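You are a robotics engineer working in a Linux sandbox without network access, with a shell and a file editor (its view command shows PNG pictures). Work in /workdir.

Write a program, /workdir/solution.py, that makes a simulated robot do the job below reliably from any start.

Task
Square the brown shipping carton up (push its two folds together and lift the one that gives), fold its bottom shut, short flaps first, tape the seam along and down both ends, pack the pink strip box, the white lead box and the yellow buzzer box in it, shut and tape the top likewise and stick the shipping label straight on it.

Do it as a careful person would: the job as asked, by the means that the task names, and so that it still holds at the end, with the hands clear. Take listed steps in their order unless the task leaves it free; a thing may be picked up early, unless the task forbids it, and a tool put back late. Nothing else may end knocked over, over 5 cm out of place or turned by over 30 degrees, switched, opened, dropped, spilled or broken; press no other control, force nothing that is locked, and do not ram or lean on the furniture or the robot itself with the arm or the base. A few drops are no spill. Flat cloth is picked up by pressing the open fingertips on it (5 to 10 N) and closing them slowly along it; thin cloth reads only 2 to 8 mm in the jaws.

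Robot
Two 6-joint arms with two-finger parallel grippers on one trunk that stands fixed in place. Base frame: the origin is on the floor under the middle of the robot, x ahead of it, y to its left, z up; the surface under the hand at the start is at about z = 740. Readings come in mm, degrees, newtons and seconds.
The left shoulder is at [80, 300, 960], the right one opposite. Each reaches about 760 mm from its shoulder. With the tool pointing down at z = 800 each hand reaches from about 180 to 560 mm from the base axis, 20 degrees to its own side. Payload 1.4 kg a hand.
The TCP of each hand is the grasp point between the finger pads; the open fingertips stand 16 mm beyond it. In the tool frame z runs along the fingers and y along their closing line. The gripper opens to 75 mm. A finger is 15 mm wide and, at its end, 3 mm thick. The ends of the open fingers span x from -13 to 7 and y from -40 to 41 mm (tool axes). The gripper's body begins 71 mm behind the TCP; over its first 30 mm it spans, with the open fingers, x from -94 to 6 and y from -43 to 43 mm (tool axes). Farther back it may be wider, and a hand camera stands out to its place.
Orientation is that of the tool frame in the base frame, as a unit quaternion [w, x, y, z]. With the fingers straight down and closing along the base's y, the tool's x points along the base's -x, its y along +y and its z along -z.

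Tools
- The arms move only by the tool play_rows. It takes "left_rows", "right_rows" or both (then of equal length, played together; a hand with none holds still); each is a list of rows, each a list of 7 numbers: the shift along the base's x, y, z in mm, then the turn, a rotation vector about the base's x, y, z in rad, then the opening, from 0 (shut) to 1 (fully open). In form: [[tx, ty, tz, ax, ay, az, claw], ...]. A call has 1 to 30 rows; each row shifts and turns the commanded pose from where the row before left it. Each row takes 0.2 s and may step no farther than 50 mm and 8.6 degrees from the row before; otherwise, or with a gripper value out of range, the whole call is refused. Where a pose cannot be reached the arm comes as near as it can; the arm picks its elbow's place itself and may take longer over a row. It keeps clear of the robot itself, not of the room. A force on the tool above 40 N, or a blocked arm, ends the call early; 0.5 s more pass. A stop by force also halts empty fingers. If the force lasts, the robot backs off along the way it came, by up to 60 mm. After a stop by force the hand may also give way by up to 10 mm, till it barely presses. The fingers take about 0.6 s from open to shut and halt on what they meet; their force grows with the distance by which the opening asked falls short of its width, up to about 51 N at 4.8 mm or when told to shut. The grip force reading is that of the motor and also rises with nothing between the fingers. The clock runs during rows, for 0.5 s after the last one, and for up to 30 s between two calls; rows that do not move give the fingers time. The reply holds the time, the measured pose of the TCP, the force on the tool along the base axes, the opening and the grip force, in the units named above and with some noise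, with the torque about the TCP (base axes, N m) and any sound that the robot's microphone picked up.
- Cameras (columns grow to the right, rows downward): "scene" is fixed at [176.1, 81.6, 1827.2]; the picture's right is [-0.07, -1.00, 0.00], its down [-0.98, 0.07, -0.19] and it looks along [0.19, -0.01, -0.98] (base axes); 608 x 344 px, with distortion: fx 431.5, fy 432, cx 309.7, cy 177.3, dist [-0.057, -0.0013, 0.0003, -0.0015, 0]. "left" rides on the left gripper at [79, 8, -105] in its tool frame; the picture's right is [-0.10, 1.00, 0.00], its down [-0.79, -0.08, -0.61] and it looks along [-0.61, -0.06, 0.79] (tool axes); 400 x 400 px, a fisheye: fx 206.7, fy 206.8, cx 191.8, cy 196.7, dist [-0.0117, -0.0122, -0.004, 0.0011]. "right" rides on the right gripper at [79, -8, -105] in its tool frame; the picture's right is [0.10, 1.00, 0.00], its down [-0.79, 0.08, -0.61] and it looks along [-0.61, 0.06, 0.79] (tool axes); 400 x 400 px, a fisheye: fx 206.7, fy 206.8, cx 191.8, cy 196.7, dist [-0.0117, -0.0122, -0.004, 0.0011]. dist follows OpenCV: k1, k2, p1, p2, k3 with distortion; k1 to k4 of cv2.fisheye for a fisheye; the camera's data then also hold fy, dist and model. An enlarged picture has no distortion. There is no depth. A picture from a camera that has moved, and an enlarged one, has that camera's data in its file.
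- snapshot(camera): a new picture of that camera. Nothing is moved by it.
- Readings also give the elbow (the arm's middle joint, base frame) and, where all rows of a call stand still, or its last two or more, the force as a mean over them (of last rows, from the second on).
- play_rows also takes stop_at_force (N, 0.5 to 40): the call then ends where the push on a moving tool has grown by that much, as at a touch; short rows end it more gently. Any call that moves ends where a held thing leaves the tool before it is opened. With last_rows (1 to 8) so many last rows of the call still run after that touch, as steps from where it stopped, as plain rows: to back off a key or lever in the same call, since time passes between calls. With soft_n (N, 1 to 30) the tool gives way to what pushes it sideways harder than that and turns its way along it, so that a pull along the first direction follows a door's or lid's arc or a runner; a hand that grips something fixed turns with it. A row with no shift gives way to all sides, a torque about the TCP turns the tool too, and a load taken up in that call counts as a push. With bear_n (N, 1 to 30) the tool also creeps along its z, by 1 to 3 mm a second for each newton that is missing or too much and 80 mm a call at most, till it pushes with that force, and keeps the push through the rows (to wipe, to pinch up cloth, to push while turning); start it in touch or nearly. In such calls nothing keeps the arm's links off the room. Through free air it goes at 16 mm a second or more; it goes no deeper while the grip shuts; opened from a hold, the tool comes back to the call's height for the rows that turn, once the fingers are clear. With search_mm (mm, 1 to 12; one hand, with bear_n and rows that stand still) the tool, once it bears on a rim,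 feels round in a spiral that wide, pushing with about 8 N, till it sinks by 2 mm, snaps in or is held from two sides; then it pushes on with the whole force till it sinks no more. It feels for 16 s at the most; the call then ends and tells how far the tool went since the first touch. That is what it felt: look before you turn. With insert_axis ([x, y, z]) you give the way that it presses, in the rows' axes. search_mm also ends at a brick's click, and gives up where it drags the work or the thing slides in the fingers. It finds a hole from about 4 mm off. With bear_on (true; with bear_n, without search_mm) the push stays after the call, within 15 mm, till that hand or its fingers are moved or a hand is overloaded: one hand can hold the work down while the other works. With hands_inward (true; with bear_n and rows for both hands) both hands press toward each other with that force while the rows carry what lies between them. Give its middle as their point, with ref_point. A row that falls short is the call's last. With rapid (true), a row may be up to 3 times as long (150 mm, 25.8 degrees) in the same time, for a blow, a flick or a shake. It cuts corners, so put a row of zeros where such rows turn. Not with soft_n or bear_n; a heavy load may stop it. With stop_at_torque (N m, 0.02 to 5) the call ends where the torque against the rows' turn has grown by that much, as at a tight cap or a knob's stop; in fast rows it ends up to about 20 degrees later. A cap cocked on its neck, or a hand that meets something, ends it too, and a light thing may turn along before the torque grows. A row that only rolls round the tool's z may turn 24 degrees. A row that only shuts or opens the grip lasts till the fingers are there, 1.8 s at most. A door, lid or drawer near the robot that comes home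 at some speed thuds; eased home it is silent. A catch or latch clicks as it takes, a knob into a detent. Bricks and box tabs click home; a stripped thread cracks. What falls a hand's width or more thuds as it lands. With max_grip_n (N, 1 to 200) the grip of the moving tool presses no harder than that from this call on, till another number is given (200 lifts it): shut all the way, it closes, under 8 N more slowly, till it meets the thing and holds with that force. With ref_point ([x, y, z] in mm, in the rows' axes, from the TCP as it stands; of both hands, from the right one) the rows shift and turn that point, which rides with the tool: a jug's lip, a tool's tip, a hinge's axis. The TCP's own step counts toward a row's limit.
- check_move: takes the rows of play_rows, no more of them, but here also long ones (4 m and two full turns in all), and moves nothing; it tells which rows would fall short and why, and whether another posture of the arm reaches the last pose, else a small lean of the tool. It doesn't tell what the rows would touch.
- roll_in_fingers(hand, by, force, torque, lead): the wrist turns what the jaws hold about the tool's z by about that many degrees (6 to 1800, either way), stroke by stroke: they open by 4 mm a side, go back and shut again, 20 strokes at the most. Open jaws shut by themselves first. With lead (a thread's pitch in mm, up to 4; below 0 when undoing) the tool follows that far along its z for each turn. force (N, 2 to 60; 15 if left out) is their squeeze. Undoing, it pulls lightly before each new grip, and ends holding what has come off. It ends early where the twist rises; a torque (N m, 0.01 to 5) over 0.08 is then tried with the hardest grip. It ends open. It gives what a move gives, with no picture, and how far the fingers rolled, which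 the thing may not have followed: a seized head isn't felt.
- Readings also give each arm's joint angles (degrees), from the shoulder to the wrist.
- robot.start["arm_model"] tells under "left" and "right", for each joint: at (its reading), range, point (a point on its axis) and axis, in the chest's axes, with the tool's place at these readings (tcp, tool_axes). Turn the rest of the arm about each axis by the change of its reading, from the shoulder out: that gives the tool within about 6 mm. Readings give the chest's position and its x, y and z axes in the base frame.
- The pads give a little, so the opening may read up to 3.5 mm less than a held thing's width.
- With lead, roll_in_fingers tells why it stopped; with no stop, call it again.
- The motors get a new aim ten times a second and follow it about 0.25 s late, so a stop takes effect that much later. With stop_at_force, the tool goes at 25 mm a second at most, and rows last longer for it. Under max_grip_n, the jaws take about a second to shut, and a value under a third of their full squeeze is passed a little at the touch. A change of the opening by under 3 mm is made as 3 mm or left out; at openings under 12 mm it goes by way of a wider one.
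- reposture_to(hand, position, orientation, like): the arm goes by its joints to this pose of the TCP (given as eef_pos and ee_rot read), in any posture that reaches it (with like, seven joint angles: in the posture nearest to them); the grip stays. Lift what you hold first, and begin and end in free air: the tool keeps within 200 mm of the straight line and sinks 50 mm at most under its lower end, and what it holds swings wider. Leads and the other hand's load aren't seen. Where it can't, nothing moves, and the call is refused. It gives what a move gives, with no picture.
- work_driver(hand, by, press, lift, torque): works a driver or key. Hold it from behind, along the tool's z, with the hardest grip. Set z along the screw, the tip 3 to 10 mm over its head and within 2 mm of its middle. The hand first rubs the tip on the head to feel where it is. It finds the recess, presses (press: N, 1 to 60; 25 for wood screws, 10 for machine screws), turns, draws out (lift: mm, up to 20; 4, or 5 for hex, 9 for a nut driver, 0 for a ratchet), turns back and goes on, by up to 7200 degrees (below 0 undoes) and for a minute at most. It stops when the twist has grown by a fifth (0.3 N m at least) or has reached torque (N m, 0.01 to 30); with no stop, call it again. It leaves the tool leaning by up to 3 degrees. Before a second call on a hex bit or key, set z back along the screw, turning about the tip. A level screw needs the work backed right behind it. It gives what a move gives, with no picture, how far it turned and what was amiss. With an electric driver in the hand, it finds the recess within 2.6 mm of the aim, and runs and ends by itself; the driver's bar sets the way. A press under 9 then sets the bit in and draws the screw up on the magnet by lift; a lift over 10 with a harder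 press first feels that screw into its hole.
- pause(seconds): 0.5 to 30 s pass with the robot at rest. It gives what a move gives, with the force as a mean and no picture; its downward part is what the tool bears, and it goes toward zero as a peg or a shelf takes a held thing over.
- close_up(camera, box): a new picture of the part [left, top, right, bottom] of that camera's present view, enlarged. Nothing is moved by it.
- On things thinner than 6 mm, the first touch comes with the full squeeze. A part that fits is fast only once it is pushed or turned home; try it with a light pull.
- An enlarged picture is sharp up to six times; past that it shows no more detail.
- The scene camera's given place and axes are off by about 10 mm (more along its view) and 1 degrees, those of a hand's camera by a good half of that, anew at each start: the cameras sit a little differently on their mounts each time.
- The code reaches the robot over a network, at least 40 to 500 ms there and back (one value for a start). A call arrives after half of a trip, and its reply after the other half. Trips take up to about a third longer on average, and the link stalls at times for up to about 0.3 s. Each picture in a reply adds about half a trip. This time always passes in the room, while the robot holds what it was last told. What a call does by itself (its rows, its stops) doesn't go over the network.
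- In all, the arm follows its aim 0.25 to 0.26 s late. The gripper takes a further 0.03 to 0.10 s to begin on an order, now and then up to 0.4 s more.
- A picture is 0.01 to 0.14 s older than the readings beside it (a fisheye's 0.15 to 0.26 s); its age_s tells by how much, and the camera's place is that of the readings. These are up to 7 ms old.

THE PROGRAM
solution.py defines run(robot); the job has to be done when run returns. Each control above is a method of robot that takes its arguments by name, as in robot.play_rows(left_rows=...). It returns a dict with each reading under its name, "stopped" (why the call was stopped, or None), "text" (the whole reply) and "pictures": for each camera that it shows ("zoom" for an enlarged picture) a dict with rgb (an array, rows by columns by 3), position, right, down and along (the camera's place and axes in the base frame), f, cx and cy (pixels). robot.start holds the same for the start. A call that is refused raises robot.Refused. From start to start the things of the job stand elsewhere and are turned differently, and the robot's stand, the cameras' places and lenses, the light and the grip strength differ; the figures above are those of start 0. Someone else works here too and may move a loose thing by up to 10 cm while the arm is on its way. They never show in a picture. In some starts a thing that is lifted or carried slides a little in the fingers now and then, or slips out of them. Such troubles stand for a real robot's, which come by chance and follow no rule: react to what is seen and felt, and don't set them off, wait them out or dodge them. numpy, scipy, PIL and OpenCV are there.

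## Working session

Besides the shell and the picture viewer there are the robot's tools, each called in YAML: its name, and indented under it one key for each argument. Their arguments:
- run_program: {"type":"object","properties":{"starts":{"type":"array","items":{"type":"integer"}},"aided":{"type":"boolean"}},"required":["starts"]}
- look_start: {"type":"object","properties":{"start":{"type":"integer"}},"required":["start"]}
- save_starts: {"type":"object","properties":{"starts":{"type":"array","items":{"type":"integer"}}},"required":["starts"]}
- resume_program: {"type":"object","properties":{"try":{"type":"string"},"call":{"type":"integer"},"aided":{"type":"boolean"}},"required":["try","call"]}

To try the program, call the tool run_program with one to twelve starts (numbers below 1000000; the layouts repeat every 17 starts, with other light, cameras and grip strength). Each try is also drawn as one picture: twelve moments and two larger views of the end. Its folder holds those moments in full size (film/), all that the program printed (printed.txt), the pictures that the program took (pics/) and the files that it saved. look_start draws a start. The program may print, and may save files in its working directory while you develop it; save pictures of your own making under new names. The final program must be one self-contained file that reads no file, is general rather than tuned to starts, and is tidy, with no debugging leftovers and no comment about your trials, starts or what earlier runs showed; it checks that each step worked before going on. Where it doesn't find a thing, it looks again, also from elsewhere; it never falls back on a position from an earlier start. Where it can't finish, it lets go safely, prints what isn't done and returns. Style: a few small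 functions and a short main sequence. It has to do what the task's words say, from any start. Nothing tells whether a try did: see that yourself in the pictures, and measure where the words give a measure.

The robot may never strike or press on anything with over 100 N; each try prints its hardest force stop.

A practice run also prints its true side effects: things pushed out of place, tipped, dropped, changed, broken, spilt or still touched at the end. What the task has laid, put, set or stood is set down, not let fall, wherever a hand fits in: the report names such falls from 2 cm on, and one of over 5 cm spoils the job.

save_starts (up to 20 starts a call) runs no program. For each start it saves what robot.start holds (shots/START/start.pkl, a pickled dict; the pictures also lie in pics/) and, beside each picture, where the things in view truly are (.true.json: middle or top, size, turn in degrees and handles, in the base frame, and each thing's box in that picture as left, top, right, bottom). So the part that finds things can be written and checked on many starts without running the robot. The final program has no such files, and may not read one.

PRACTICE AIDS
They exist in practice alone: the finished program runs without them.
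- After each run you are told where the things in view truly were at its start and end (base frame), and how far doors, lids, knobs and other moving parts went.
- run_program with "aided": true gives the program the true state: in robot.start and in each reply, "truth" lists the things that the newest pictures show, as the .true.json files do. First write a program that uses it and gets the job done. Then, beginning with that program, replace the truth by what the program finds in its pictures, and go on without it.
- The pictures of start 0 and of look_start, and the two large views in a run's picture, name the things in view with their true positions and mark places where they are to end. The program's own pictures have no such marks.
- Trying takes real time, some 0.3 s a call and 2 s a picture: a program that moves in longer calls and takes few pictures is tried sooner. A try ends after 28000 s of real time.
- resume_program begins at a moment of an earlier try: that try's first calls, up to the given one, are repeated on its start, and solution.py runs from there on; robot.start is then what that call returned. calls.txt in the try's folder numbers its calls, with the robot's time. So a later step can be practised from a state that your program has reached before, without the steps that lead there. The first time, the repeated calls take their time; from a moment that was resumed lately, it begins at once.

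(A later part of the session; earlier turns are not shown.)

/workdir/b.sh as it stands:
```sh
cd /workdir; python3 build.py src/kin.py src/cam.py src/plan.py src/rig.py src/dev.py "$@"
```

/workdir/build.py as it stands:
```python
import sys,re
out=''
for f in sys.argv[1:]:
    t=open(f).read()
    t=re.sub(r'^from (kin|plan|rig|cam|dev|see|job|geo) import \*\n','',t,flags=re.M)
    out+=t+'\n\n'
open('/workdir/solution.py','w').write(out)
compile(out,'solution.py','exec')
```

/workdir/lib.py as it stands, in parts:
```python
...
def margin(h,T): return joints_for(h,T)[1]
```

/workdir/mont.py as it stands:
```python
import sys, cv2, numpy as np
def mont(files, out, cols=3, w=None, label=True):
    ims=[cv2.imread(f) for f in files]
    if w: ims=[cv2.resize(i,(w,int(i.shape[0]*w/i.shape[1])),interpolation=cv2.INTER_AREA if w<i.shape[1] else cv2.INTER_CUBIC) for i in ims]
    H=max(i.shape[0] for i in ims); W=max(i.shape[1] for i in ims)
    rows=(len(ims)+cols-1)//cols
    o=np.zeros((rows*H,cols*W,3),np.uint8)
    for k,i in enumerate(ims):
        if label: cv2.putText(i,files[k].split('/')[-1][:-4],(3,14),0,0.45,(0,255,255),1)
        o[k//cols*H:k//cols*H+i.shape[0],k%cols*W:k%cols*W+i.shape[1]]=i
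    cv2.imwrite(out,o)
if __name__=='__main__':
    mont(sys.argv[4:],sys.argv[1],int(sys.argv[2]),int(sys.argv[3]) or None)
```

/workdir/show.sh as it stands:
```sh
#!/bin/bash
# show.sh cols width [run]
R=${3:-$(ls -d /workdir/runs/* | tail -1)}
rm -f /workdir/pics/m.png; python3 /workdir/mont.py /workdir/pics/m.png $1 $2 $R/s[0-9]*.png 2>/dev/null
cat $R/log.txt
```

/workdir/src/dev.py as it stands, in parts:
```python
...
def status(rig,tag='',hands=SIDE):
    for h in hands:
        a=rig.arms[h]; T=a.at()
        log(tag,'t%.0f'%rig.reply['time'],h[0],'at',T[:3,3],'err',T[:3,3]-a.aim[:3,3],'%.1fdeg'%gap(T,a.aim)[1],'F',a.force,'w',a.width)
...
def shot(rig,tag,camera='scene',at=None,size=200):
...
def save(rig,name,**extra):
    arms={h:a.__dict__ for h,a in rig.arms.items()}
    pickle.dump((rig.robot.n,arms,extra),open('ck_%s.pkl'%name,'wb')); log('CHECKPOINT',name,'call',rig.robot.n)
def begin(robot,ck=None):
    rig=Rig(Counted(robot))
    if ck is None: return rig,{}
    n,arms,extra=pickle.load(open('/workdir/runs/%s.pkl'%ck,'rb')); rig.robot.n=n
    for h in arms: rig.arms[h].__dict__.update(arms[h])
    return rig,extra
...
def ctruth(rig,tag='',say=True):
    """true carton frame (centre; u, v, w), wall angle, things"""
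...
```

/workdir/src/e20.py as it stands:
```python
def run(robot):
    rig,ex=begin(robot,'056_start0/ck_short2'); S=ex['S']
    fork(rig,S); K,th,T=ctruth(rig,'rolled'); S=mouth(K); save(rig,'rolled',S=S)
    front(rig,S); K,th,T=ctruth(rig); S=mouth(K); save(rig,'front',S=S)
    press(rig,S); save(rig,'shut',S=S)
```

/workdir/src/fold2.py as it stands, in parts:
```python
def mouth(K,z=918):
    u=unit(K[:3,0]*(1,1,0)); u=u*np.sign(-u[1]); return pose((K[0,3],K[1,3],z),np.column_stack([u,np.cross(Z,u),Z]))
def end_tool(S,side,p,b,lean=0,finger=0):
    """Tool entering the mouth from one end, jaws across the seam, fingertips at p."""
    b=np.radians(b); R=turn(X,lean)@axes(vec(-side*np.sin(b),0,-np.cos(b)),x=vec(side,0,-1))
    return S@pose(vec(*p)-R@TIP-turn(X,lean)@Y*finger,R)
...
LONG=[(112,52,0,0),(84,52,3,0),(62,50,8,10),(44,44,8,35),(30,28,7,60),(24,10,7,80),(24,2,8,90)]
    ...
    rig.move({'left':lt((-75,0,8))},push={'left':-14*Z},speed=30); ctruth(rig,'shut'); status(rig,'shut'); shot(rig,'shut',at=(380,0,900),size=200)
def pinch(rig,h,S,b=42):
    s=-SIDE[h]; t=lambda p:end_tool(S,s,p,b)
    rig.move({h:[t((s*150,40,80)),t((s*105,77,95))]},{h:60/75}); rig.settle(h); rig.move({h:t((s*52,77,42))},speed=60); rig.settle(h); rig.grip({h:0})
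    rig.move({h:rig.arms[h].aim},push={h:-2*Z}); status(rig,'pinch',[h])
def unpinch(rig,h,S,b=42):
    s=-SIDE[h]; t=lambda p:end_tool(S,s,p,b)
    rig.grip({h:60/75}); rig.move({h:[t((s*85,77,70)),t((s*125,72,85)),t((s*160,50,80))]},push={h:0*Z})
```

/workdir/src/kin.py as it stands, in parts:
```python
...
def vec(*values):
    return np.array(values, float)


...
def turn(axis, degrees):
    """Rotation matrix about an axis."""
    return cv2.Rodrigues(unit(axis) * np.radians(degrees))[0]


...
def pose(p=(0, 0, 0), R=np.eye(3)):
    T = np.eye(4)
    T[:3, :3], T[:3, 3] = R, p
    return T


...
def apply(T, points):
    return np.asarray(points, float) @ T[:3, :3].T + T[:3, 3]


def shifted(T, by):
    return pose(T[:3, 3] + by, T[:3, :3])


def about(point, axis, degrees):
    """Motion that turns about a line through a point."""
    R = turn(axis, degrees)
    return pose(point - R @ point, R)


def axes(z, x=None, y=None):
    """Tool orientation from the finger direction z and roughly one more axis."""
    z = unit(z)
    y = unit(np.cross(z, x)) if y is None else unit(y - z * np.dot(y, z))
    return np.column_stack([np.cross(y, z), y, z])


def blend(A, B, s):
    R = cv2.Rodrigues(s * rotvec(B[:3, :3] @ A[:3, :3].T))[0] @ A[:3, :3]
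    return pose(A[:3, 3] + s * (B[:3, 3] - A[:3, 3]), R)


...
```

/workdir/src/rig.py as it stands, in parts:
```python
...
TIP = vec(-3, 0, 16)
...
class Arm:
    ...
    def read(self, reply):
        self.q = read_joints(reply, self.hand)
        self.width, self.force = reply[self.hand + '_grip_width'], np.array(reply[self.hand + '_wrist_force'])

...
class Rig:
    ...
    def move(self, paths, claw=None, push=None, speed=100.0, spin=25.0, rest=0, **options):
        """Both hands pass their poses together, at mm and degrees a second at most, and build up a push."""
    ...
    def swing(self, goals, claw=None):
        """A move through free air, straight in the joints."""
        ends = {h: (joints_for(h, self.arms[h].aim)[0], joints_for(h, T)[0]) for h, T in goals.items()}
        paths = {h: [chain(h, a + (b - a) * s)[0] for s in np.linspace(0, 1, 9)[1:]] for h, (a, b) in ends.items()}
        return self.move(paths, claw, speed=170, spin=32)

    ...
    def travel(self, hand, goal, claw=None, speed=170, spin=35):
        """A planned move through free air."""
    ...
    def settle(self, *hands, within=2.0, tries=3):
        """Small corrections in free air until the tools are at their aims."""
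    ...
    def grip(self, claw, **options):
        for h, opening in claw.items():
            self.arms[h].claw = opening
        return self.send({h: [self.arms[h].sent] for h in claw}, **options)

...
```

```bash
cd /workdir; ./show.sh 3 480
```

```text
   fork th=87 bB=2 bT=2 fB=-1 lB=61 lT=-1 rB=87 | c [388.  -27.5 866.3] yaw -87.9 uz -0.00 v [ 0.  0. -1.] 
fork t142 r at [ 460.2 -101.   932.4] err [ 0.4 -3.4  1.9] 1.1deg F [-0.6 -5.7  9.2] w 13.0
   pressed th=87 bB=-4 bT=2 fB=-1 lB=100 lT=-1 rB=88 | c [389.  -18.3 866.3] yaw -87.5 uz -0.00 v [-0.  0. -1.] 
   roll th=88 bB=58 fB=-1 lB=101 lT=-1 rB=91 | c [390.3 -18.  866.3] yaw -88.2 uz -0.00 v [-0.  0. -1.] 
roll t161 r at [444.8 -96.8 925. ] err [-1.8  1.4 -0.4] 1.3deg F [ 0.5 -2.2  7.6] w 2.8
   rolled th=87 bB=58 bT=1 fB=-1 lB=86 rB=91 | c [390.2 -18.  866.3] yaw -88.2 uz 0.00 v [-0. -0. -1.] 
CHECKPOINT rolled call 121
   long th=88 bB=59 bT=2 fB=15 lB=86 lT=-1 rB=91 | c [391.8 -18.  866.6] yaw -88.7 uz -0.00 v [ 0.  0. -1.] 
long t173 l at [324.5 -32.2 983. ] err [ 5.7 -7.   1.9] 2.2deg F [-10.8   4.4  -0.5] w 0.0
long t173 r at [445.7 -95.6 926.3] err [-0.9  2.6  1. ] 0.9deg F [5.6 0.5 4.8] w 2.8
   long th=88 bB=59 bT=2 fB=16 lB=87 lT=-1 rB=91 | c [399.  -20.  866.3] yaw -91.0 uz -0.00 v [-0.  0. -1.] 
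long t177 l at [328.6 -29.6 966.2] err [-22.2  -5.4   7.1] 3.5deg F [-11.2  -0.2  11.2] w 0.0
long t177 r at [ 450.4 -101.   925.9] err [ 3.8 -2.8  0.5] 2.1deg F [5.6 2.  2.7] w 2.8
   long th=88 bB=59 bT=4 fB=17 fT=-3 lB=87 lT=-1 rB=91 | c [404.  -21.5 866.3] yaw -92.1 uz 0.00 v [-0. -0. -1.] 
long t179 l at [324.4 -31.8 946.1] err [-32.4  -7.7  13. ] 5.6deg F [-8.9  0.3 17.2] w 0.0
long t179 r at [ 453.1 -103.2  924.8] err [ 6.5 -5.  -0.6] 2.8deg F [4.8 0.2 1.7] w 2.8
   free th=88 bB=59 bT=1 fB=5 fT=-1 lB=86 lT=-1 rB=91 | c [403.8 -20.5 866.3] yaw -91.9 uz 0.00 v [ 0. -0. -1.] 
    th=88 bB=59 bT=1 fB=5 fT=-1 lB=86 lT=-1 rB=91 | c [403.8 -20.5 866.3] yaw -91.9 uz 0.00 v [ 0. -0. -1.] 
CHECKPOINT front call 135
   touch th=88 bB=59 bT=1 fB=7 lB=86 lT=-1 rB=91 | c [405.6 -20.5 866.3] yaw -92.7 uz -0.00 v [ 0.  0. -1.] 
touch t190 l at [384.   74.  950.9] err [-22.6   9.   -9.5] 5.8deg F [ 0.1 -1.2  2.9] w 75.0
touch t190 r at [ 453.7 -103.5  925. ] err [ 7.1 -5.3 -0.4] 3.1deg F [0.6 0.7 2.9] w 2.8
   out th=88 bB=42 fB=5 lB=84 lT=-1 rB=90 | c [ 407.  -108.2  869.6] yaw -102.8 uz 0.00 v [ 0.04 -0.01 -1.  ] 
   shut th=88 bB=42 fB=5 lB=84 lT=-1 rB=90 | c [ 406.5 -108.1  869.7] yaw -102.6 uz 0.00 v [ 0.04 -0.01 -1.  ] 
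   shut th=88 bB=42 fB=5 lB=84 lT=-1 rB=90 | c [ 406.5 -108.1  869.7] yaw -102.6 uz 0.00 v [ 0.04 -0.01 -1.  ] 
shut t197 l at [385.9  90.7 892.4] err [-20.8  25.7 -46. ] 10.7deg F [ 0.3 -0.9  1.1] w 34.8
shut t197 r at [ 441.7 -199.7  938.8] err [-1.5 -1.5 -1.6] 0.9deg F [ 0.3  1.5 -3. ] w 16.0
CHECKPOINT shut call 150
```

View /workdir/pics/m.png

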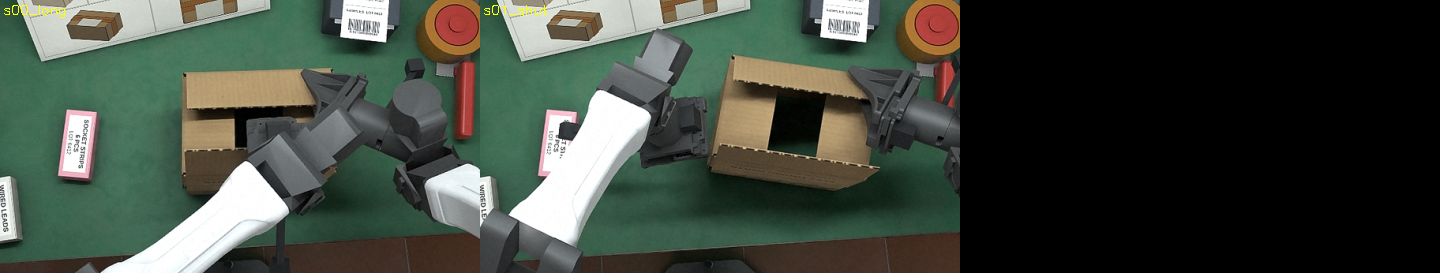

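```bash
cd /workdir; python3 - <<'E'
s=open('src/fold2.py').read()
a=s.index('LONG='); b=s.index('def pinch(')
s=s[:a]+'''LONG=[(112,52,0,0),(84,52,3,0),(62,50,5,10),(44,44,5,35),(30,28,5,60),(24,10,6,80),(24,2,7,90)]
def front(rig,S):
    R=S[:3,:3]@axes(vec(0,np.sin(.45),-np.cos(.45)),x=-Y); w=S[:3,1]
    P=[pose(apply(S,(-30,-y,z))-R@TIP,R) for y,z,f,a in LONG]; F=[f*(w*np.cos(np.radians(a))-Z*np.sin(np.radians(a))) for y,z,f,a in LONG]
    rig.travel('left',shifted(P[0],-15*w+25*Z)); rig.move({'left':P[0]}); rig.settle('left'); A=rig.arms['right'].aim
    for k in (1,3,5):
        rig.move({'left':P[k:k+2],'right':A},push={'left':F[k:k+2],'right':[-0.5*f*(1,1,0)-14*Z for f in F[k:k+2]]},speed=20); ctruth(rig,'long'); status(rig,'long')
    shot(rig,'long',at=(380,0,900),size=200)
    rig.move({'left':[P[4],shifted(P[3],25*Z-20*w),shifted(P[3],55*Z-20*w)]},push={'left':0*Z}); ctruth(rig,'free')
def fork(rig,S):
    L,R=rig.arms['left'],rig.arms['right']; u=S[:3,0]; b=52
    t=lambda p:end_tool(S,1,p,b)
    rig.move({'right':[t((150,60,70)),t((125,70,45))]},{'right':50/75}); rig.settle('right')
    rig.move({'right':[t((70,72,32)),t((56,74,5))]},push={'right':[0*Z,-2*Z]},speed=50); rig.settle('right'); rig.grip({'right':12/75}); ctruth(rig,'fork'); status(rig,'fork',['right'])
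    unpinch(rig,'left',S)
    rig.move({'left':[end_tool(S,-1,p,45) for p in ((-150,-20,70),(-75,-28,40),(-70,-28,0),(-88,-28,-16))]},{'left':0},{'left':[0*Z,0*Z,-3*Z,-11*Z]},speed=60); ctruth(rig,'pressed'); status(rig,'pressed',['left'])
    P=R.aim; pivot=apply(S,(0,72,-2))
    rig.move({'right':[about(pivot,u,a)@P for a in (12,25)]},spin=12); rig.grip({'right':0})
    rig.move({'right':[about(pivot,u,a)@P for a in (42,60)]},spin=12); ctruth(rig,'roll'); status(rig,'roll',['right'])
    P=about(pivot,u,42)@P; rig.move({'right':P},push={'right':0*Z}); rig.grip({'right':18/75})
    rig.move({'right':shifted(P,-P[:3,2]*95+u*15)},speed=50); ctruth(rig,'out'); shot(rig,'out',at=(380,0,900),size=200)
def back(rig,S):
    t=lambda p:end_tool(S,1,p,42); w=S[:3,1]
    rig.move({'right':[t((130,50,85)),t((40,68,62))]},{'right':0}); rig.settle('right')
    rig.move({'right':[t((35,44,38)),t((35,30,16)),t((35,26,4))]},push={'right':[-2*w-3*Z,-w-6*Z,-14*Z]},speed=30); ctruth(rig,'back'); status(rig,'back')
    rig.move({'left':[end_tool(S,-1,p,45) for p in ((-95,-30,20),(-150,-30,70))]},push={'left':0*Z})
def press(rig,S):
    L,R=rig.arms['left'],rig.arms['right']; u=S[:3,0]
    lt=lambda p:end_tool(S,-1,p,30)
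    rig.swing({'left':lt((-75,-25,75))},{'left':40/75}); rig.settle('left'); rig.move({'left':[lt((-75,-20,40)),lt((-75,-3,20)),lt((-75,0,6))]},push={'left':[-2*Z,-6*Z,-12*Z]},speed=30); ctruth(rig,'touch'); status(rig,'touch')
    rig.move({'right':[shifted(R.aim,10*u+40*Z),shifted(R.aim,100*u+50*Z)]},push={'right':0*Z}); ctruth(rig,'out'); status(rig,'shut'); shot(rig,'shut',at=(380,0,900),size=200)
'''+s[b:]
open('src/fold2.py','w').write(s)
open('src/e20.py','w').write('''def run(robot):
    rig,ex=begin(robot,'056_start0/ck_short2'); S=ex['S']
    fork(rig,S); K,th,T=ctruth(rig,'rolled'); S=mouth(K); save(rig,'rolled',S=S)
    back(rig,S); K,th,T=ctruth(rig); S=mouth(K); save(rig,'back',S=S)
    front(rig,S); K,th,T=ctruth(rig); S=mouth(K); save(rig,'front',S=S)
    press(rig,S); save(rig,'shut',S=S)
''')
E
./b.sh src/fold2.py src/e20.py
```

```text
(no output)
```

resume_program:
  try: "056_start0"
  call: 102
  aided: true

```text
start 0: the program ran to its end; ended at 204 s after 52 calls; force stops 0; side effects: ship carton left bottom is still touched; ship carton front bottom is still touched; picture: runs/058_start0/film.png
truly, at the start (base frame, mm): pink strip box middle [420.0, 270.0, 758.0], turned 171.0 degrees; brown shipping carton inside top [348.0, 84.0, 818.0], turned -87.0 degrees; white lead box middle [317.0, 406.0, 759.0], turned -175.0 degrees; yellow buzzer box middle [477.0, 471.0, 757.0], turned 65.0 degrees; shipping label middle [613.0, -229.0, 815.0], turned -101.0 degrees; brown shipping carton back bottom flap middle [311.0, -68.0, 751.0], turned to 0.0 degrees (shut 90.0, open 0.0); brown shipping carton front bottom flap middle [303.0, 81.0, 742.0], turned to 0.0 degrees (shut 90.0, open 0.0); brown shipping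 carton left bottom flap middle [306.0, 117.0, 748.0], turned to 0.0 degrees (shut 90.0, open 0.0); brown shipping carton back wall middle [400.0, -64.0, 751.0], turned to 178.0 degrees (shut 90.0, open 0.0); brown shipping carton left wall middle [390.0, 121.0, 748.0], turned to 2.0 degrees (shut 90.0, open 0.0); brown shipping carton back top flap middle [489.0, -59.0, 751.0], turned to 0.0 degrees (shut 90.0, open 0.0); brown shipping carton front top flap middle [481.0, 91.0, 742.0], turned to 0.0 degrees (shut 90.0, open 0.0); brown shipping carton left top flap middle [475.0, 126.0, 748.0], turned to 0.0 degrees (shut 90.0, open 0.0)
truly, at the end (base frame, mm): brown shipping carton middle [293.0, 55.0, 866.0], turned -105.0 degrees; pink strip box middle [420.0, 270.0, 758.0], turned 171.0 degrees; brown shipping carton inside top [367.0, 35.0, 911.0], turned -105.0 degrees; white lead box middle [317.0, 406.0, 759.0], turned -175.0 degrees; yellow buzzer box middle [477.0, 471.0, 757.0], turned 65.0 degrees; shipping label middle [613.0, -229.0, 815.0], turned -101.0 degrees; brown shipping carton left bottom flap middle [387.0, 108.0, 897.0], turned to 115.6 degrees (shut 90.0, open 0.0); brown shipping carton left wall middle [397.0, 141.0, 866.0], turned to 88.9 degrees (shut 90.0, open 0.0); brown shipping carton front bottom flap middle [297.0, 54.0, 955.0], turned to 6.7 degrees (shut 90.0, open 0.0); brown shipping carton back bottom flap middle [423.0, 17.0, 951.0], turned to 28.5 degrees (shut 90.0, open 0.0); brown shipping carton back wall middle [441.0, 12.0, 866.0], turned to 91.1 degrees (shut 90.0, open 0.0); brown shipping carton right bottom flap middle [348.0, -38.0, 916.0], turned to 85.9 degrees (shut 90.0, open 0.0); brown shipping carton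 left top flap middle [397.0, 142.0, 782.0], turned to -1.2 degrees (shut 90.0, open 0.0); brown shipping carton front top flap middle [294.0, 55.0, 778.0], turned to 1.4 degrees (shut 90.0, open 0.0); brown shipping carton right wall middle [337.0, -75.0, 866.0], turned to 88.9 degrees (shut 90.0, open 0.0); brown shipping carton back top flap middle [441.0, 12.0, 778.0], turned to -0.8 degrees (shut 90.0, open 0.0)
truly, parts that move: brown shipping carton back bottom flap turns from 90 (shut) to 0 (open) degrees: 0 at the start, -2.7 to 60.6 on the way, 28.5 at the end; brown shipping carton front bottom flap turns from 90 (shut) to 0 (open) degrees: 0 at the start, -1.9 to 24.8 on the way, 6.7 at the end; brown shipping carton left bottom flap turns from 90 (shut) to 0 (open) degrees: 0 at the start, 0 to 123.9 on the way, 115.6 at the end; brown shipping carton back wall turns from 90 (shut) to 0 (open) degrees: 178 at the start, 90.5 to 178 on the way, 91.1 at the end; brown shipping carton left wall turns from 90 (shut) to 0 (open) degrees: 2 at the start, 2 to 89.5 on the way, 88.9 at the end; brown shipping carton back top flap turns from 90 (shut) to 0 (open) degrees: 0 at the start, -9.2 to 2 on the way, -0.8 at the end; brown shipping carton front top flap turns from 90 (shut) to 0 (open) degrees: 0 at the start, -1.5 to 11.8 on the way, 1.4 at the end; brown shipping carton left top flap turns from 90 (shut) to 0 (open) degrees: 0 at the start, -1.3 to 0 on the way, -1.2 at the end
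```

```bash
cd /workdir; ./show.sh 3 480
```

```text
   fork th=87 bB=2 bT=2 fB=-1 lB=61 lT=-1 rB=90 | c [387.8 -28.  866.3] yaw -88.2 uz -0.00 v [-0. -0. -1.] 
fork t143 r at [ 459.9 -100.7  934.4] err [ 0.1 -3.1  3.9] 0.7deg F [-0.7 -7.  10. ] w 13.4
   pressed th=88 bB=-3 bT=1 fB=-1 lB=106 lT=-1 rB=91 | c [387.1 -18.  866.3] yaw -87.7 uz -0.00 v [ 0.  0. -1.] 
pressed t151 l at [347.9  64.3 923.2] err [-2.6 -5.4 12. ] 2.2deg F [ 0.9  1.9 16.1] w 0.0
   roll th=88 bB=61 bT=2 fB=-1 lB=108 lT=-1 rB=92 | c [386.5 -17.5 866.3] yaw -87.6 uz -0.00 v [-0.  0. -1.] 
roll t159 r at [442.  -96.8 923.2] err [-4.3  1.5 -1.8] 1.7deg F [-1.7 -2.4  7.3] w 3.0
   out th=87 bB=29 fT=2 lB=109 lT=-1 rB=89 | c [386.1 -18.  866.3] yaw -87.7 uz 0.00 v [-0. -0. -1.] 
   rolled th=87 bB=29 fT=2 lB=109 lT=-1 rB=89 | c [386.1 -18.  866.3] yaw -87.7 uz 0.00 v [-0. -0. -1.] 
CHECKPOINT rolled call 126
   back th=88 bB=36 bT=-6 fB=9 fT=12 lB=116 lT=-1 rB=88 | c [370.4 -19.5 865.6] yaw -88.4 uz 0.00 v [ 0.01 -0.   -1.  ] 
back t172 l at [343.2  66.4 916.9] err [-7.2 -3.2  5.7] 2.7deg F [-0.6  1.9 14.4] w 0.0
back t172 r at [439.1 -70.9 935.6] err [25.1 -6.   3.7] 6.8deg F [ 5.5  0.6 13.8] w 0.0
    th=87 bB=36 bT=-7 fT=6 lB=82 rB=88 | c [369.9 -19.  866.1] yaw -88.4 uz -0.00 v [-0.  0. -1.] 
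CHECKPOINT back call 131
   long th=88 bB=36 bT=-7 fB=8 fT=5 lB=83 rB=88 | c [371.  -19.3 866.1] yaw -89.4 uz -0.00 v [-0.  0. -1.] 
long t184 l at [296.1   3.9 985. ] err [-1.3 -5.   3.9] 1.2deg F [-8.9  2.3  0. ] w 0.0
long t184 r at [439.4 -70.3 935.7] err [25.4 -5.4  3.9] 7.4deg F [ 5.8 -0.6 12.4] w 0.0
   long th=89 bB=36 bT=-5 fB=18 lB=84 rB=87 | c [379.7 -16.7 866.3] yaw -92.7 uz 0.00 v [-0. -0. -1.] 
long t187 l at [309.4  10.6 955.8] err [-20.    0.7  -3.3] 4.1deg F [-7.7 -0.4  7. ] w 0.0
long t187 r at [445.1 -71.1 935.6] err [31.1 -6.3  3.7] 8.9deg F [ 5.4  0.1 11.8] w 0.0
   long th=89 bB=36 bT=-2 fB=25 fT=-2 lB=85 rB=86 | c [383.  -17.  866.3] yaw -93.0 uz 0.00 v [-0. -0. -1.] 
long t190 l at [305.8  11.8 929.8] err [-29.6   1.7  -3.3] 6.7deg F [-6.9 -0.4 12.1] w 0.0
long t190 r at [447.4 -71.5 935.6] err [33.4 -6.6  3.8] 9.6deg F [ 5.3  0.9 11.9] w 0.0
   free th=89 bB=35 bT=-8 fB=9 fT=2 lB=84 rB=86 | c [376.2 -16.2 866.1] yaw -93.0 uz -0.00 v [-0.  0. -1.] 
    th=89 bB=35 bT=-8 fB=9 fT=2 lB=84 rB=86 | c [376.2 -16.2 866.1] yaw -93.0 uz -0.00 v [-0.  0. -1.] 
CHECKPOINT front call 145
   touch th=89 bB=34 bT=-9 fB=7 fT=3 lB=124 lT=-1 rB=86 | c [374.6 -16.3 866.1] yaw -93.0 uz 0.00 v [-0. -0. -1.] 
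touch t201 l at [376.6  70.2 915.8] err [ -4.1   0.9 -20.6] 2.5deg F [-0.2 -3.   6.1] w 39.8
touch t201 r at [439.1 -71.  934.2] err [25.1 -6.2  2.3] 7.5deg F [ 2.5 -0.5 14.9] w 0.0
   out th=89 bB=28 fB=7 fT=1 lB=116 lT=-1 rB=86 | c [367.   33.3 866.3] yaw -105.3 uz -0.00 v [ 0.  0. -1.] 
shut t204 l at [367.8  79.2 902.3] err [-12.9   9.9 -34. ] 5.9deg F [ 0.  -1.5  3.4] w 39.8
shut t204 r at [ 409.5 -169.1  977.6] err [ 0.7 -4.4 -4.3] 1.0deg F [ 4.3 -0.6  0.8] w 0.0
CHECKPOINT shut call 154
```

View /workdir/pics/m.png

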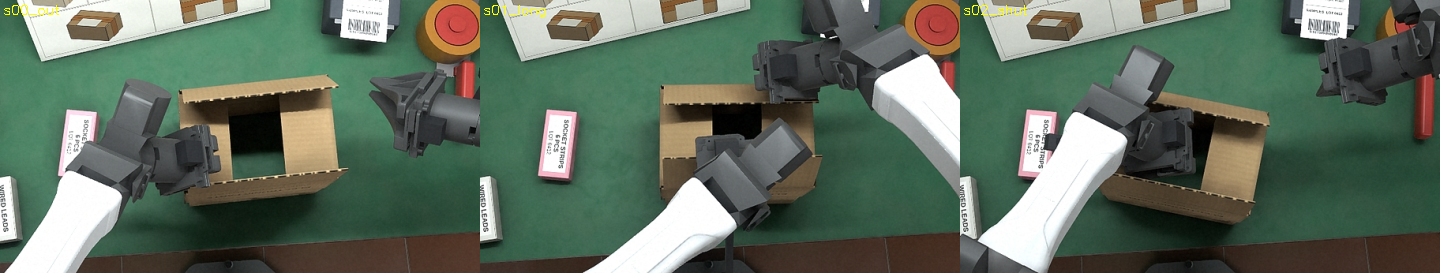

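```bash
cd /workdir; python3 - <<'E'
s=open('src/fold2.py').read()
a=s.index('LONG='); b=s.index('def pinch(')
s=s[:a]+'''def fork(rig,S):
    L,R=rig.arms['left'],rig.arms['right']; u=S[:3,0]; b=52
    t=lambda p:end_tool(S,1,p,b)
    rig.move({'right':[t((150,60,70)),t((125,70,45))]},{'right':50/75}); rig.settle('right')
    rig.move({'right':[t((70,72,32)),t((56,74,5))]},push={'right':[0*Z,-2*Z]},speed=50); rig.settle('right'); rig.grip({'right':12/75}); ctruth(rig,'fork')
    unpinch(rig,'left',S)
    rig.move({'left':[end_tool(S,-1,p,45) for p in ((-150,-20,70),(-65,-25,40),(-58,-25,0))]},{'left':0},{'left':[0*Z,0*Z,-2.5*Z]},speed=60); ctruth(rig,'pressed')
    P=R.aim; pivot=apply(S,(0,72,-2))
    rig.move({'right':[about(pivot,u,a)@P for a in (12,25)]},spin=12); rig.grip({'right':0})
    rig.move({'right':[about(pivot,u,a)@P for a in (42,60)]},spin=12); ctruth(rig,'roll'); status(rig,'roll',['right'])
def back(rig,S):
    L,R=rig.arms['left'],rig.arms['right']; u=S[:3,0]; t=lambda p:end_tool(S,-1,p,30)
    rig.move({'left':[t((-70,-30,40)),t((-60,-15,65)),t((-50,27,55))]},push={'left':0*Z}); rig.settle('left')
    rig.move({'left':t((-50,25,34))},push={'left':-4*Z},speed=30); ctruth(rig,'touch'); status(rig,'touch')
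    rig.grip({'right':14/75}); P=R.aim
    rig.move({'right':[shifted(P,-P[:3,2]*d+u*d*.2) for d in (30,95)],'left':[t((-50,24,28)),t((-50,22,6))]},push={'right':0*Z,'left':[-5*Z,-9*Z]},speed=40); ctruth(rig,'out'); status(rig,'out'); shot(rig,'out',at=(380,0,900),size=200)
def front(rig,S):
    L,R=rig.arms['left'],rig.arms['right']; u=S[:3,0]; t=lambda p:end_tool(S,1,p,66)
    rig.swing({'right':t((140,-77,72))},{'right':45/75}); rig.settle('right'); rig.move({'right':t((76,-77,46))},speed=60); rig.settle('right'); rig.grip({'right':0}); ctruth(rig,'pinch')
    P=R.aim; pivot=apply(S,(0,-77,0))
    rig.move({'right':[about(pivot,u,-a)@P for a in (10,20,30,40,50,58)]},push={'right':-2*Z},spin=10); ctruth(rig,'roll'); status(rig,'roll'); shot(rig,'roll',at=(380,0,900),size=200)
def press(rig,S):
    L,R=rig.arms['left'],rig.arms['right']; u=S[:3,0]; t=lambda p:end_tool(S,-1,p,30)
    rig.move({'left':[t((-55,26,35)),t((-70,20,70))]},push={'left':0*Z}); ctruth(rig,'free')
    rig.move({'left':t((-72,0,66))},{'left':56/75}); rig.settle('left'); rig.move({'left':t((-72,0,38))},push={'left':-7*Z},speed=30); ctruth(rig,'touch'); status(rig,'touch')
    rig.grip({'right':20/75}); P=R.aim; Q=about(P[:3,3],u,14)@P
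    rig.move({'right':[shifted(blend(P,Q,d/60),-P[:3,2]*d) for d in (30,60)],'left':[t((-72,0,34)),t((-72,0,28))]},push={'right':0*Z,'left':-8*Z},speed=40); ctruth(rig,'out')
    rig.move({'left':t((-72,0,7))},{'left':40/75},{'left':-12*Z},speed=30); ctruth(rig,'shut'); status(rig,'shut'); shot(rig,'shut',at=(380,0,900),size=200)
'''+s[b:]
open('src/fold2.py','w').write(s)
open('src/e20.py','w').write('''def run(robot):
    rig,ex=begin(robot,'056_start0/ck_short2'); S=ex['S']; L=rig.arms['left']; A=L.aim
    rig.move({'left':[shifted(A,8*Z),shifted(A,8*Z+62*Y),shifted(A,62*Y)]},speed=50); K,th,T=ctruth(rig,'moved'); S=mouth(K)
    fork(rig,S); K,th,T=ctruth(rig,'rolled'); S=mouth(K); save(rig,'rolled',S=S)
    back(rig,S); K,th,T=ctruth(rig); S=mouth(K); save(rig,'back',S=S)
    front(rig,S); K,th,T=ctruth(rig); S=mouth(K); save(rig,'front',S=S)
    press(rig,S); save(rig,'shut',S=S)
''')
import sys; sys.path.insert(0,'/workdir')
from lib import *
TIP=vec(-3,0,16)
exec(open('src/fold2.py').read())
for c,yaw in (((385,35,918),-88),((385,35,918),-92),((385,50,918),-90)):
  S=pose(c,turn(Z,yaw)); u=S[:3,0]
  P=end_tool(S,1,(76,-77,46),66); Q=[about(apply(S,(0,-77,0)),u,-a)@P for a in (0,20,40,50,58)]; P=Q[-1]; W=about(P[:3,3],u,14)@P
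  print([round(margin('right',q)) for q in Q],[round(margin('right',shifted(blend(P,W,d/60),-P[:3,2]*d))) for d in (30,60)],[round(margin('left',end_tool(S,-1,p,42))) for p in ((-150,40,80),(-105,77,95),(-125,72,85))])
E
./b.sh src/fold2.py src/e20.py
```

```text
[29, 22, 16, 14, 3] [-2, -6] [12, 10, 10]
[34, 24, 17, 13, 11] [14, 7] [6, 3, 4]
[33, 24, 16, 13, 11] [12, 6] [7, 5, 5]
```

resume_program:
  try: "056_start0"
  call: 102
  aided: true

```text
start 0: the program ran to its end; ended at 200 s after 56 calls; force stops 0; side effects: ship carton left bottom is still touched; picture: runs/059_start0/film.png
truly, at the start (base frame, mm): pink strip box middle [420.0, 270.0, 758.0], turned 171.0 degrees; brown shipping carton inside top [348.0, 84.0, 818.0], turned -87.0 degrees; white lead box middle [317.0, 406.0, 759.0], turned -175.0 degrees; yellow buzzer box middle [477.0, 471.0, 757.0], turned 65.0 degrees; shipping label middle [613.0, -229.0, 815.0], turned -101.0 degrees; brown shipping carton back bottom flap middle [311.0, -68.0, 751.0], turned to 0.0 degrees (shut 90.0, open 0.0); brown shipping carton front bottom flap middle [303.0, 81.0, 742.0], turned to 0.0 degrees (shut 90.0, open 0.0); brown shipping carton left bottom flap middle [306.0, 117.0, 748.0], turned to 0.0 degrees (shut 90.0, open 0.0); brown shipping carton back wall middle [400.0, -64.0, 751.0], turned to 178.0 degrees (shut 90.0, open 0.0); brown shipping carton left wall middle [390.0, 121.0, 748.0], turned to 2.0 degrees (shut 90.0, open 0.0); brown shipping carton back top flap middle [489.0, -59.0, 751.0], turned to 0.0 degrees (shut 90.0, open 0.0); brown shipping carton front top flap middle [481.0, 91.0, 742.0], turned to 0.0 degrees (shut 90.0, open 0.0);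 brown shipping carton left top flap middle [475.0, 126.0, 748.0], turned to 0.0 degrees (shut 90.0, open 0.0)
truly, at the end (base frame, mm): brown shipping carton middle [314.0, -30.0, 867.0], turned -109.0 degrees; pink strip box middle [420.0, 270.0, 758.0], turned 171.0 degrees; brown shipping carton inside top [387.0, -55.0, 911.0], turned -109.0 degrees; white lead box middle [317.0, 406.0, 759.0], turned -175.0 degrees; yellow buzzer box middle [477.0, 471.0, 757.0], turned 65.0 degrees; shipping label middle [613.0, -229.0, 815.0], turned -101.0 degrees; brown shipping carton left bottom flap middle [409.0, 14.0, 901.0], turned to 108.5 degrees (shut 90.0, open 0.0); brown shipping carton left wall middle [423.0, 48.0, 866.0], turned to 87.4 degrees (shut 90.0, open 0.0); brown shipping carton right bottom flap middle [363.0, -128.0, 915.0], turned to 88.5 degrees (shut 90.0, open 0.0); brown shipping carton right wall middle [349.0, -164.0, 867.0], turned to 87.4 degrees (shut 90.0, open 0.0); brown shipping carton front bottom flap middle [314.0, -29.0, 955.0], turned to -1.3 degrees (shut 90.0, open 0.0); brown shipping carton back bottom flap middle [434.0, -78.0, 946.0], turned to 40.2 degrees (shut 90.0, open 0.0); brown shipping carton left top flap middle [423.0, 48.0, 781.0], turned to -1.2 degrees (shut 90.0, open 0.0); brown shipping carton back wall middle [457.0, -86.0, 867.0], turned to 92.6 degrees (shut 90.0, open 0.0); brown shipping carton right top flap middle [349.0, -164.0, 782.0], turned to -0.0 degrees (shut 90.0, open 0.0); brown shipping carton front top flap middle [315.0, -30.0, 778.0], turned to 1.4 degrees (shut 90.0, open 0.0)
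truly, parts that move: brown shipping carton back bottom flap turns from 90 (shut) to 0 (open) degrees: 0 at the start, -2.1 to 77.6 on the way, 40.2 at the end; brown shipping carton front bottom flap turns from 90 (shut) to 0 (open) degrees: 0 at the start, -2 to 0 on the way, -1.3 at the end; brown shipping carton left bottom flap turns from 90 (shut) to 0 (open) degrees: 0 at the start, 0 to 108.8 on the way, 108.5 at the end; brown shipping carton back wall turns from 90 (shut) to 0 (open) degrees: 178 at the start, 91.5 to 178 on the way, 92.6 at the end; brown shipping carton left wall turns from 90 (shut) to 0 (open) degrees: 2 at the start, 2 to 88.5 on the way, 87.4 at the end; brown shipping carton back top flap turns from 90 (shut) to 0 (open) degrees: 0 at the start, -2 to 6 on the way, 2.1 at the end; brown shipping carton front top flap turns from 90 (shut) to 0 (open) degrees: 0 at the start, -0.4 to 2.3 on the way, 1.4 at the end; brown shipping carton left top flap turns from 90 (shut) to 0 (open) degrees: 0 at the start, -1.3 to 0 on the way, -1.2 at the end
```

```bash
cd /workdir; ./show.sh 3 480
```

```text
   moved th=87 bB=-1 bT=-1 fB=-1 lB=61 lT=-1 rB=78 | c [372.5  26.1 867.7] yaw -88.6 uz 0.01 v [-0.   -0.01 -1.  ] 
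   fork th=87 bT=2 fB=-1 lB=61 lT=-1 rB=88 | c [375.4  32.1 866.4] yaw -88.7 uz 0.00 v [-0. -0. -1.] 
   pressed th=88 bB=-2 bT=1 fB=-1 lB=100 lT=-1 rB=88 | c [374.5  34.5 866.3] yaw -88.7 uz 0.00 v [-0. -0. -1.] 
   roll th=88 bB=60 fB=-1 lB=100 lT=-1 rB=91 | c [376.8  37.3 866.3] yaw -88.5 uz -0.00 v [-0.  0. -1.] 
roll t161 r at [431.3 -41.  924.2] err [-3.3  1.8 -0.8] 1.3deg F [-0.3 -3.2  6.8] w 2.8
   rolled th=88 bB=60 fB=-1 lB=100 lT=-1 rB=90 | c [376.8  37.3 866.3] yaw -88.5 uz -0.00 v [-0.  0. -1.] 
CHECKPOINT rolled call 123
   touch th=88 bB=60 bT=2 fB=-1 lB=87 lT=-1 rB=90 | c [377.5  38.2 866.3] yaw -88.7 uz -0.00 v [ 0.  0. -1.] 
touch t166 l at [392.5 101.6 954.9] err [-7.8  3.1 -9.4] 2.4deg F [ 1.2 -1.7  1.2] w 0.0
touch t166 r at [431.4 -41.  923.6] err [-3.3  1.8 -1.4] 0.9deg F [ 0.5 -2.3  6. ] w 2.8
   out th=87 bB=40 fB=-1 lB=83 lT=-1 rB=92 | c [360.5 -44.5 877.5] yaw -103.9 uz -0.00 v [ 0.16 -0.04 -0.99] 
out t170 l at [382.7 110.9 916. ] err [-14.6  12.5 -20.4] 5.2deg F [-0.3  0.4  1.9] w 0.0
out t170 r at [ 386.3 -135.1  953.9] err [-0.1  2.8 -0.3] 0.4deg F [ 3.   1.9 -0.9] w 14.0
    th=87 bB=40 fB=-1 lB=83 lT=-1 rB=92 | c [360.5 -44.5 877.6] yaw -103.9 uz 0.00 v [ 0.16 -0.04 -0.99] 
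CHECKPOINT back call 132
   pinch th=87 bB=32 fB=-1 fT=1 lB=81 lT=-1 rB=92 | c [335.  -53.5 866.3] yaw -119.4 uz -0.00 v [ 0. -0. -1.] 
   roll th=87 bB=53 fB=-2 lB=85 lT=-1 rB=92 | c [373.2 -52.5 872.2] yaw -113.6 uz -0.00 v [-0.09  0.04 -1.  ] 
roll t187 l at [385.  109.3 914.3] err [-12.3  10.9 -22.1] 4.7deg F [0.2 0.9 2.4] w 0.0
roll t187 r at [ 304.1 -120.7  954.8] err [-0.6  4.6 10.4] 2.4deg F [-4.4  2.5  5.9] w 0.0
    th=87 bB=53 fB=-2 lB=85 lT=-1 rB=92 | c [373.2 -52.5 872.2] yaw -113.6 uz -0.00 v [-0.09  0.04 -1.  ] 
CHECKPOINT front call 144
UNREACHABLE left [ 423.8   13.4 1000.4] (array([-32.7,  48.5,  30.6,  95.6, -29.6,  79.4]), np.float64(-7.607674838750796))
   free th=87 bB=53 bT=6 fB=-1 lB=85 rB=89 | c [382.7 -54.8 872.3] yaw -116.7 uz -0.01 v [-0.06  0.04 -1.  ] 
UNREACHABLE left [415.   18.3 998.4] (array([-32.8,  42.7,  41.6,  90.4, -29.6,  79.3]), np.float64(-2.4114854894622653))
UNREACHABLE left [406.2  23.2 990.8] (array([-32.9,  38. ,  51.5,  85.2, -29.6,  79.3]), np.float64(2.8123088334869664))
   touch th=87 bB=71 fB=-1 lB=88 lT=-1 rB=89 | c [381.5 -57.5 866.3] yaw -110.7 uz -0.00 v [-0.  0. -1.] 
touch t195 l at [399.9  26.4 959.5] err [-6.3  3.2 -8.9] 1.8deg F [ 2.5 -0.3  5.5] w 55.6
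touch t195 r at [ 306.3 -124.7  942.1] err [ 1.6  0.6 -2.2] 0.3deg F [-2.2  0.8  0.7] w 0.0
   out th=87 bB=78 fB=-1 lB=88 lT=-1 rB=89 | c [387.2 -59.  866.5] yaw -109.1 uz 0.00 v [-0. -0. -1.] 
   shut th=87 bB=40 fB=-1 fT=1 lB=109 lT=-1 rB=88 | c [385.8 -58.3 866.6] yaw -109.2 uz 0.00 v [ 0. -0. -1.] 
shut t200 l at [403.2  33.  924.1] err [ -3.1   9.8 -13.3] 4.0deg F [-0.2 -1.3  6.4] w 39.6
shut t200 r at [ 311.6 -184.1  957. ] err [-0.  -0.6 -0.3] 0.3deg F [-0.2  0.6 -2.2] w 20.0
CHECKPOINT shut call 158
```

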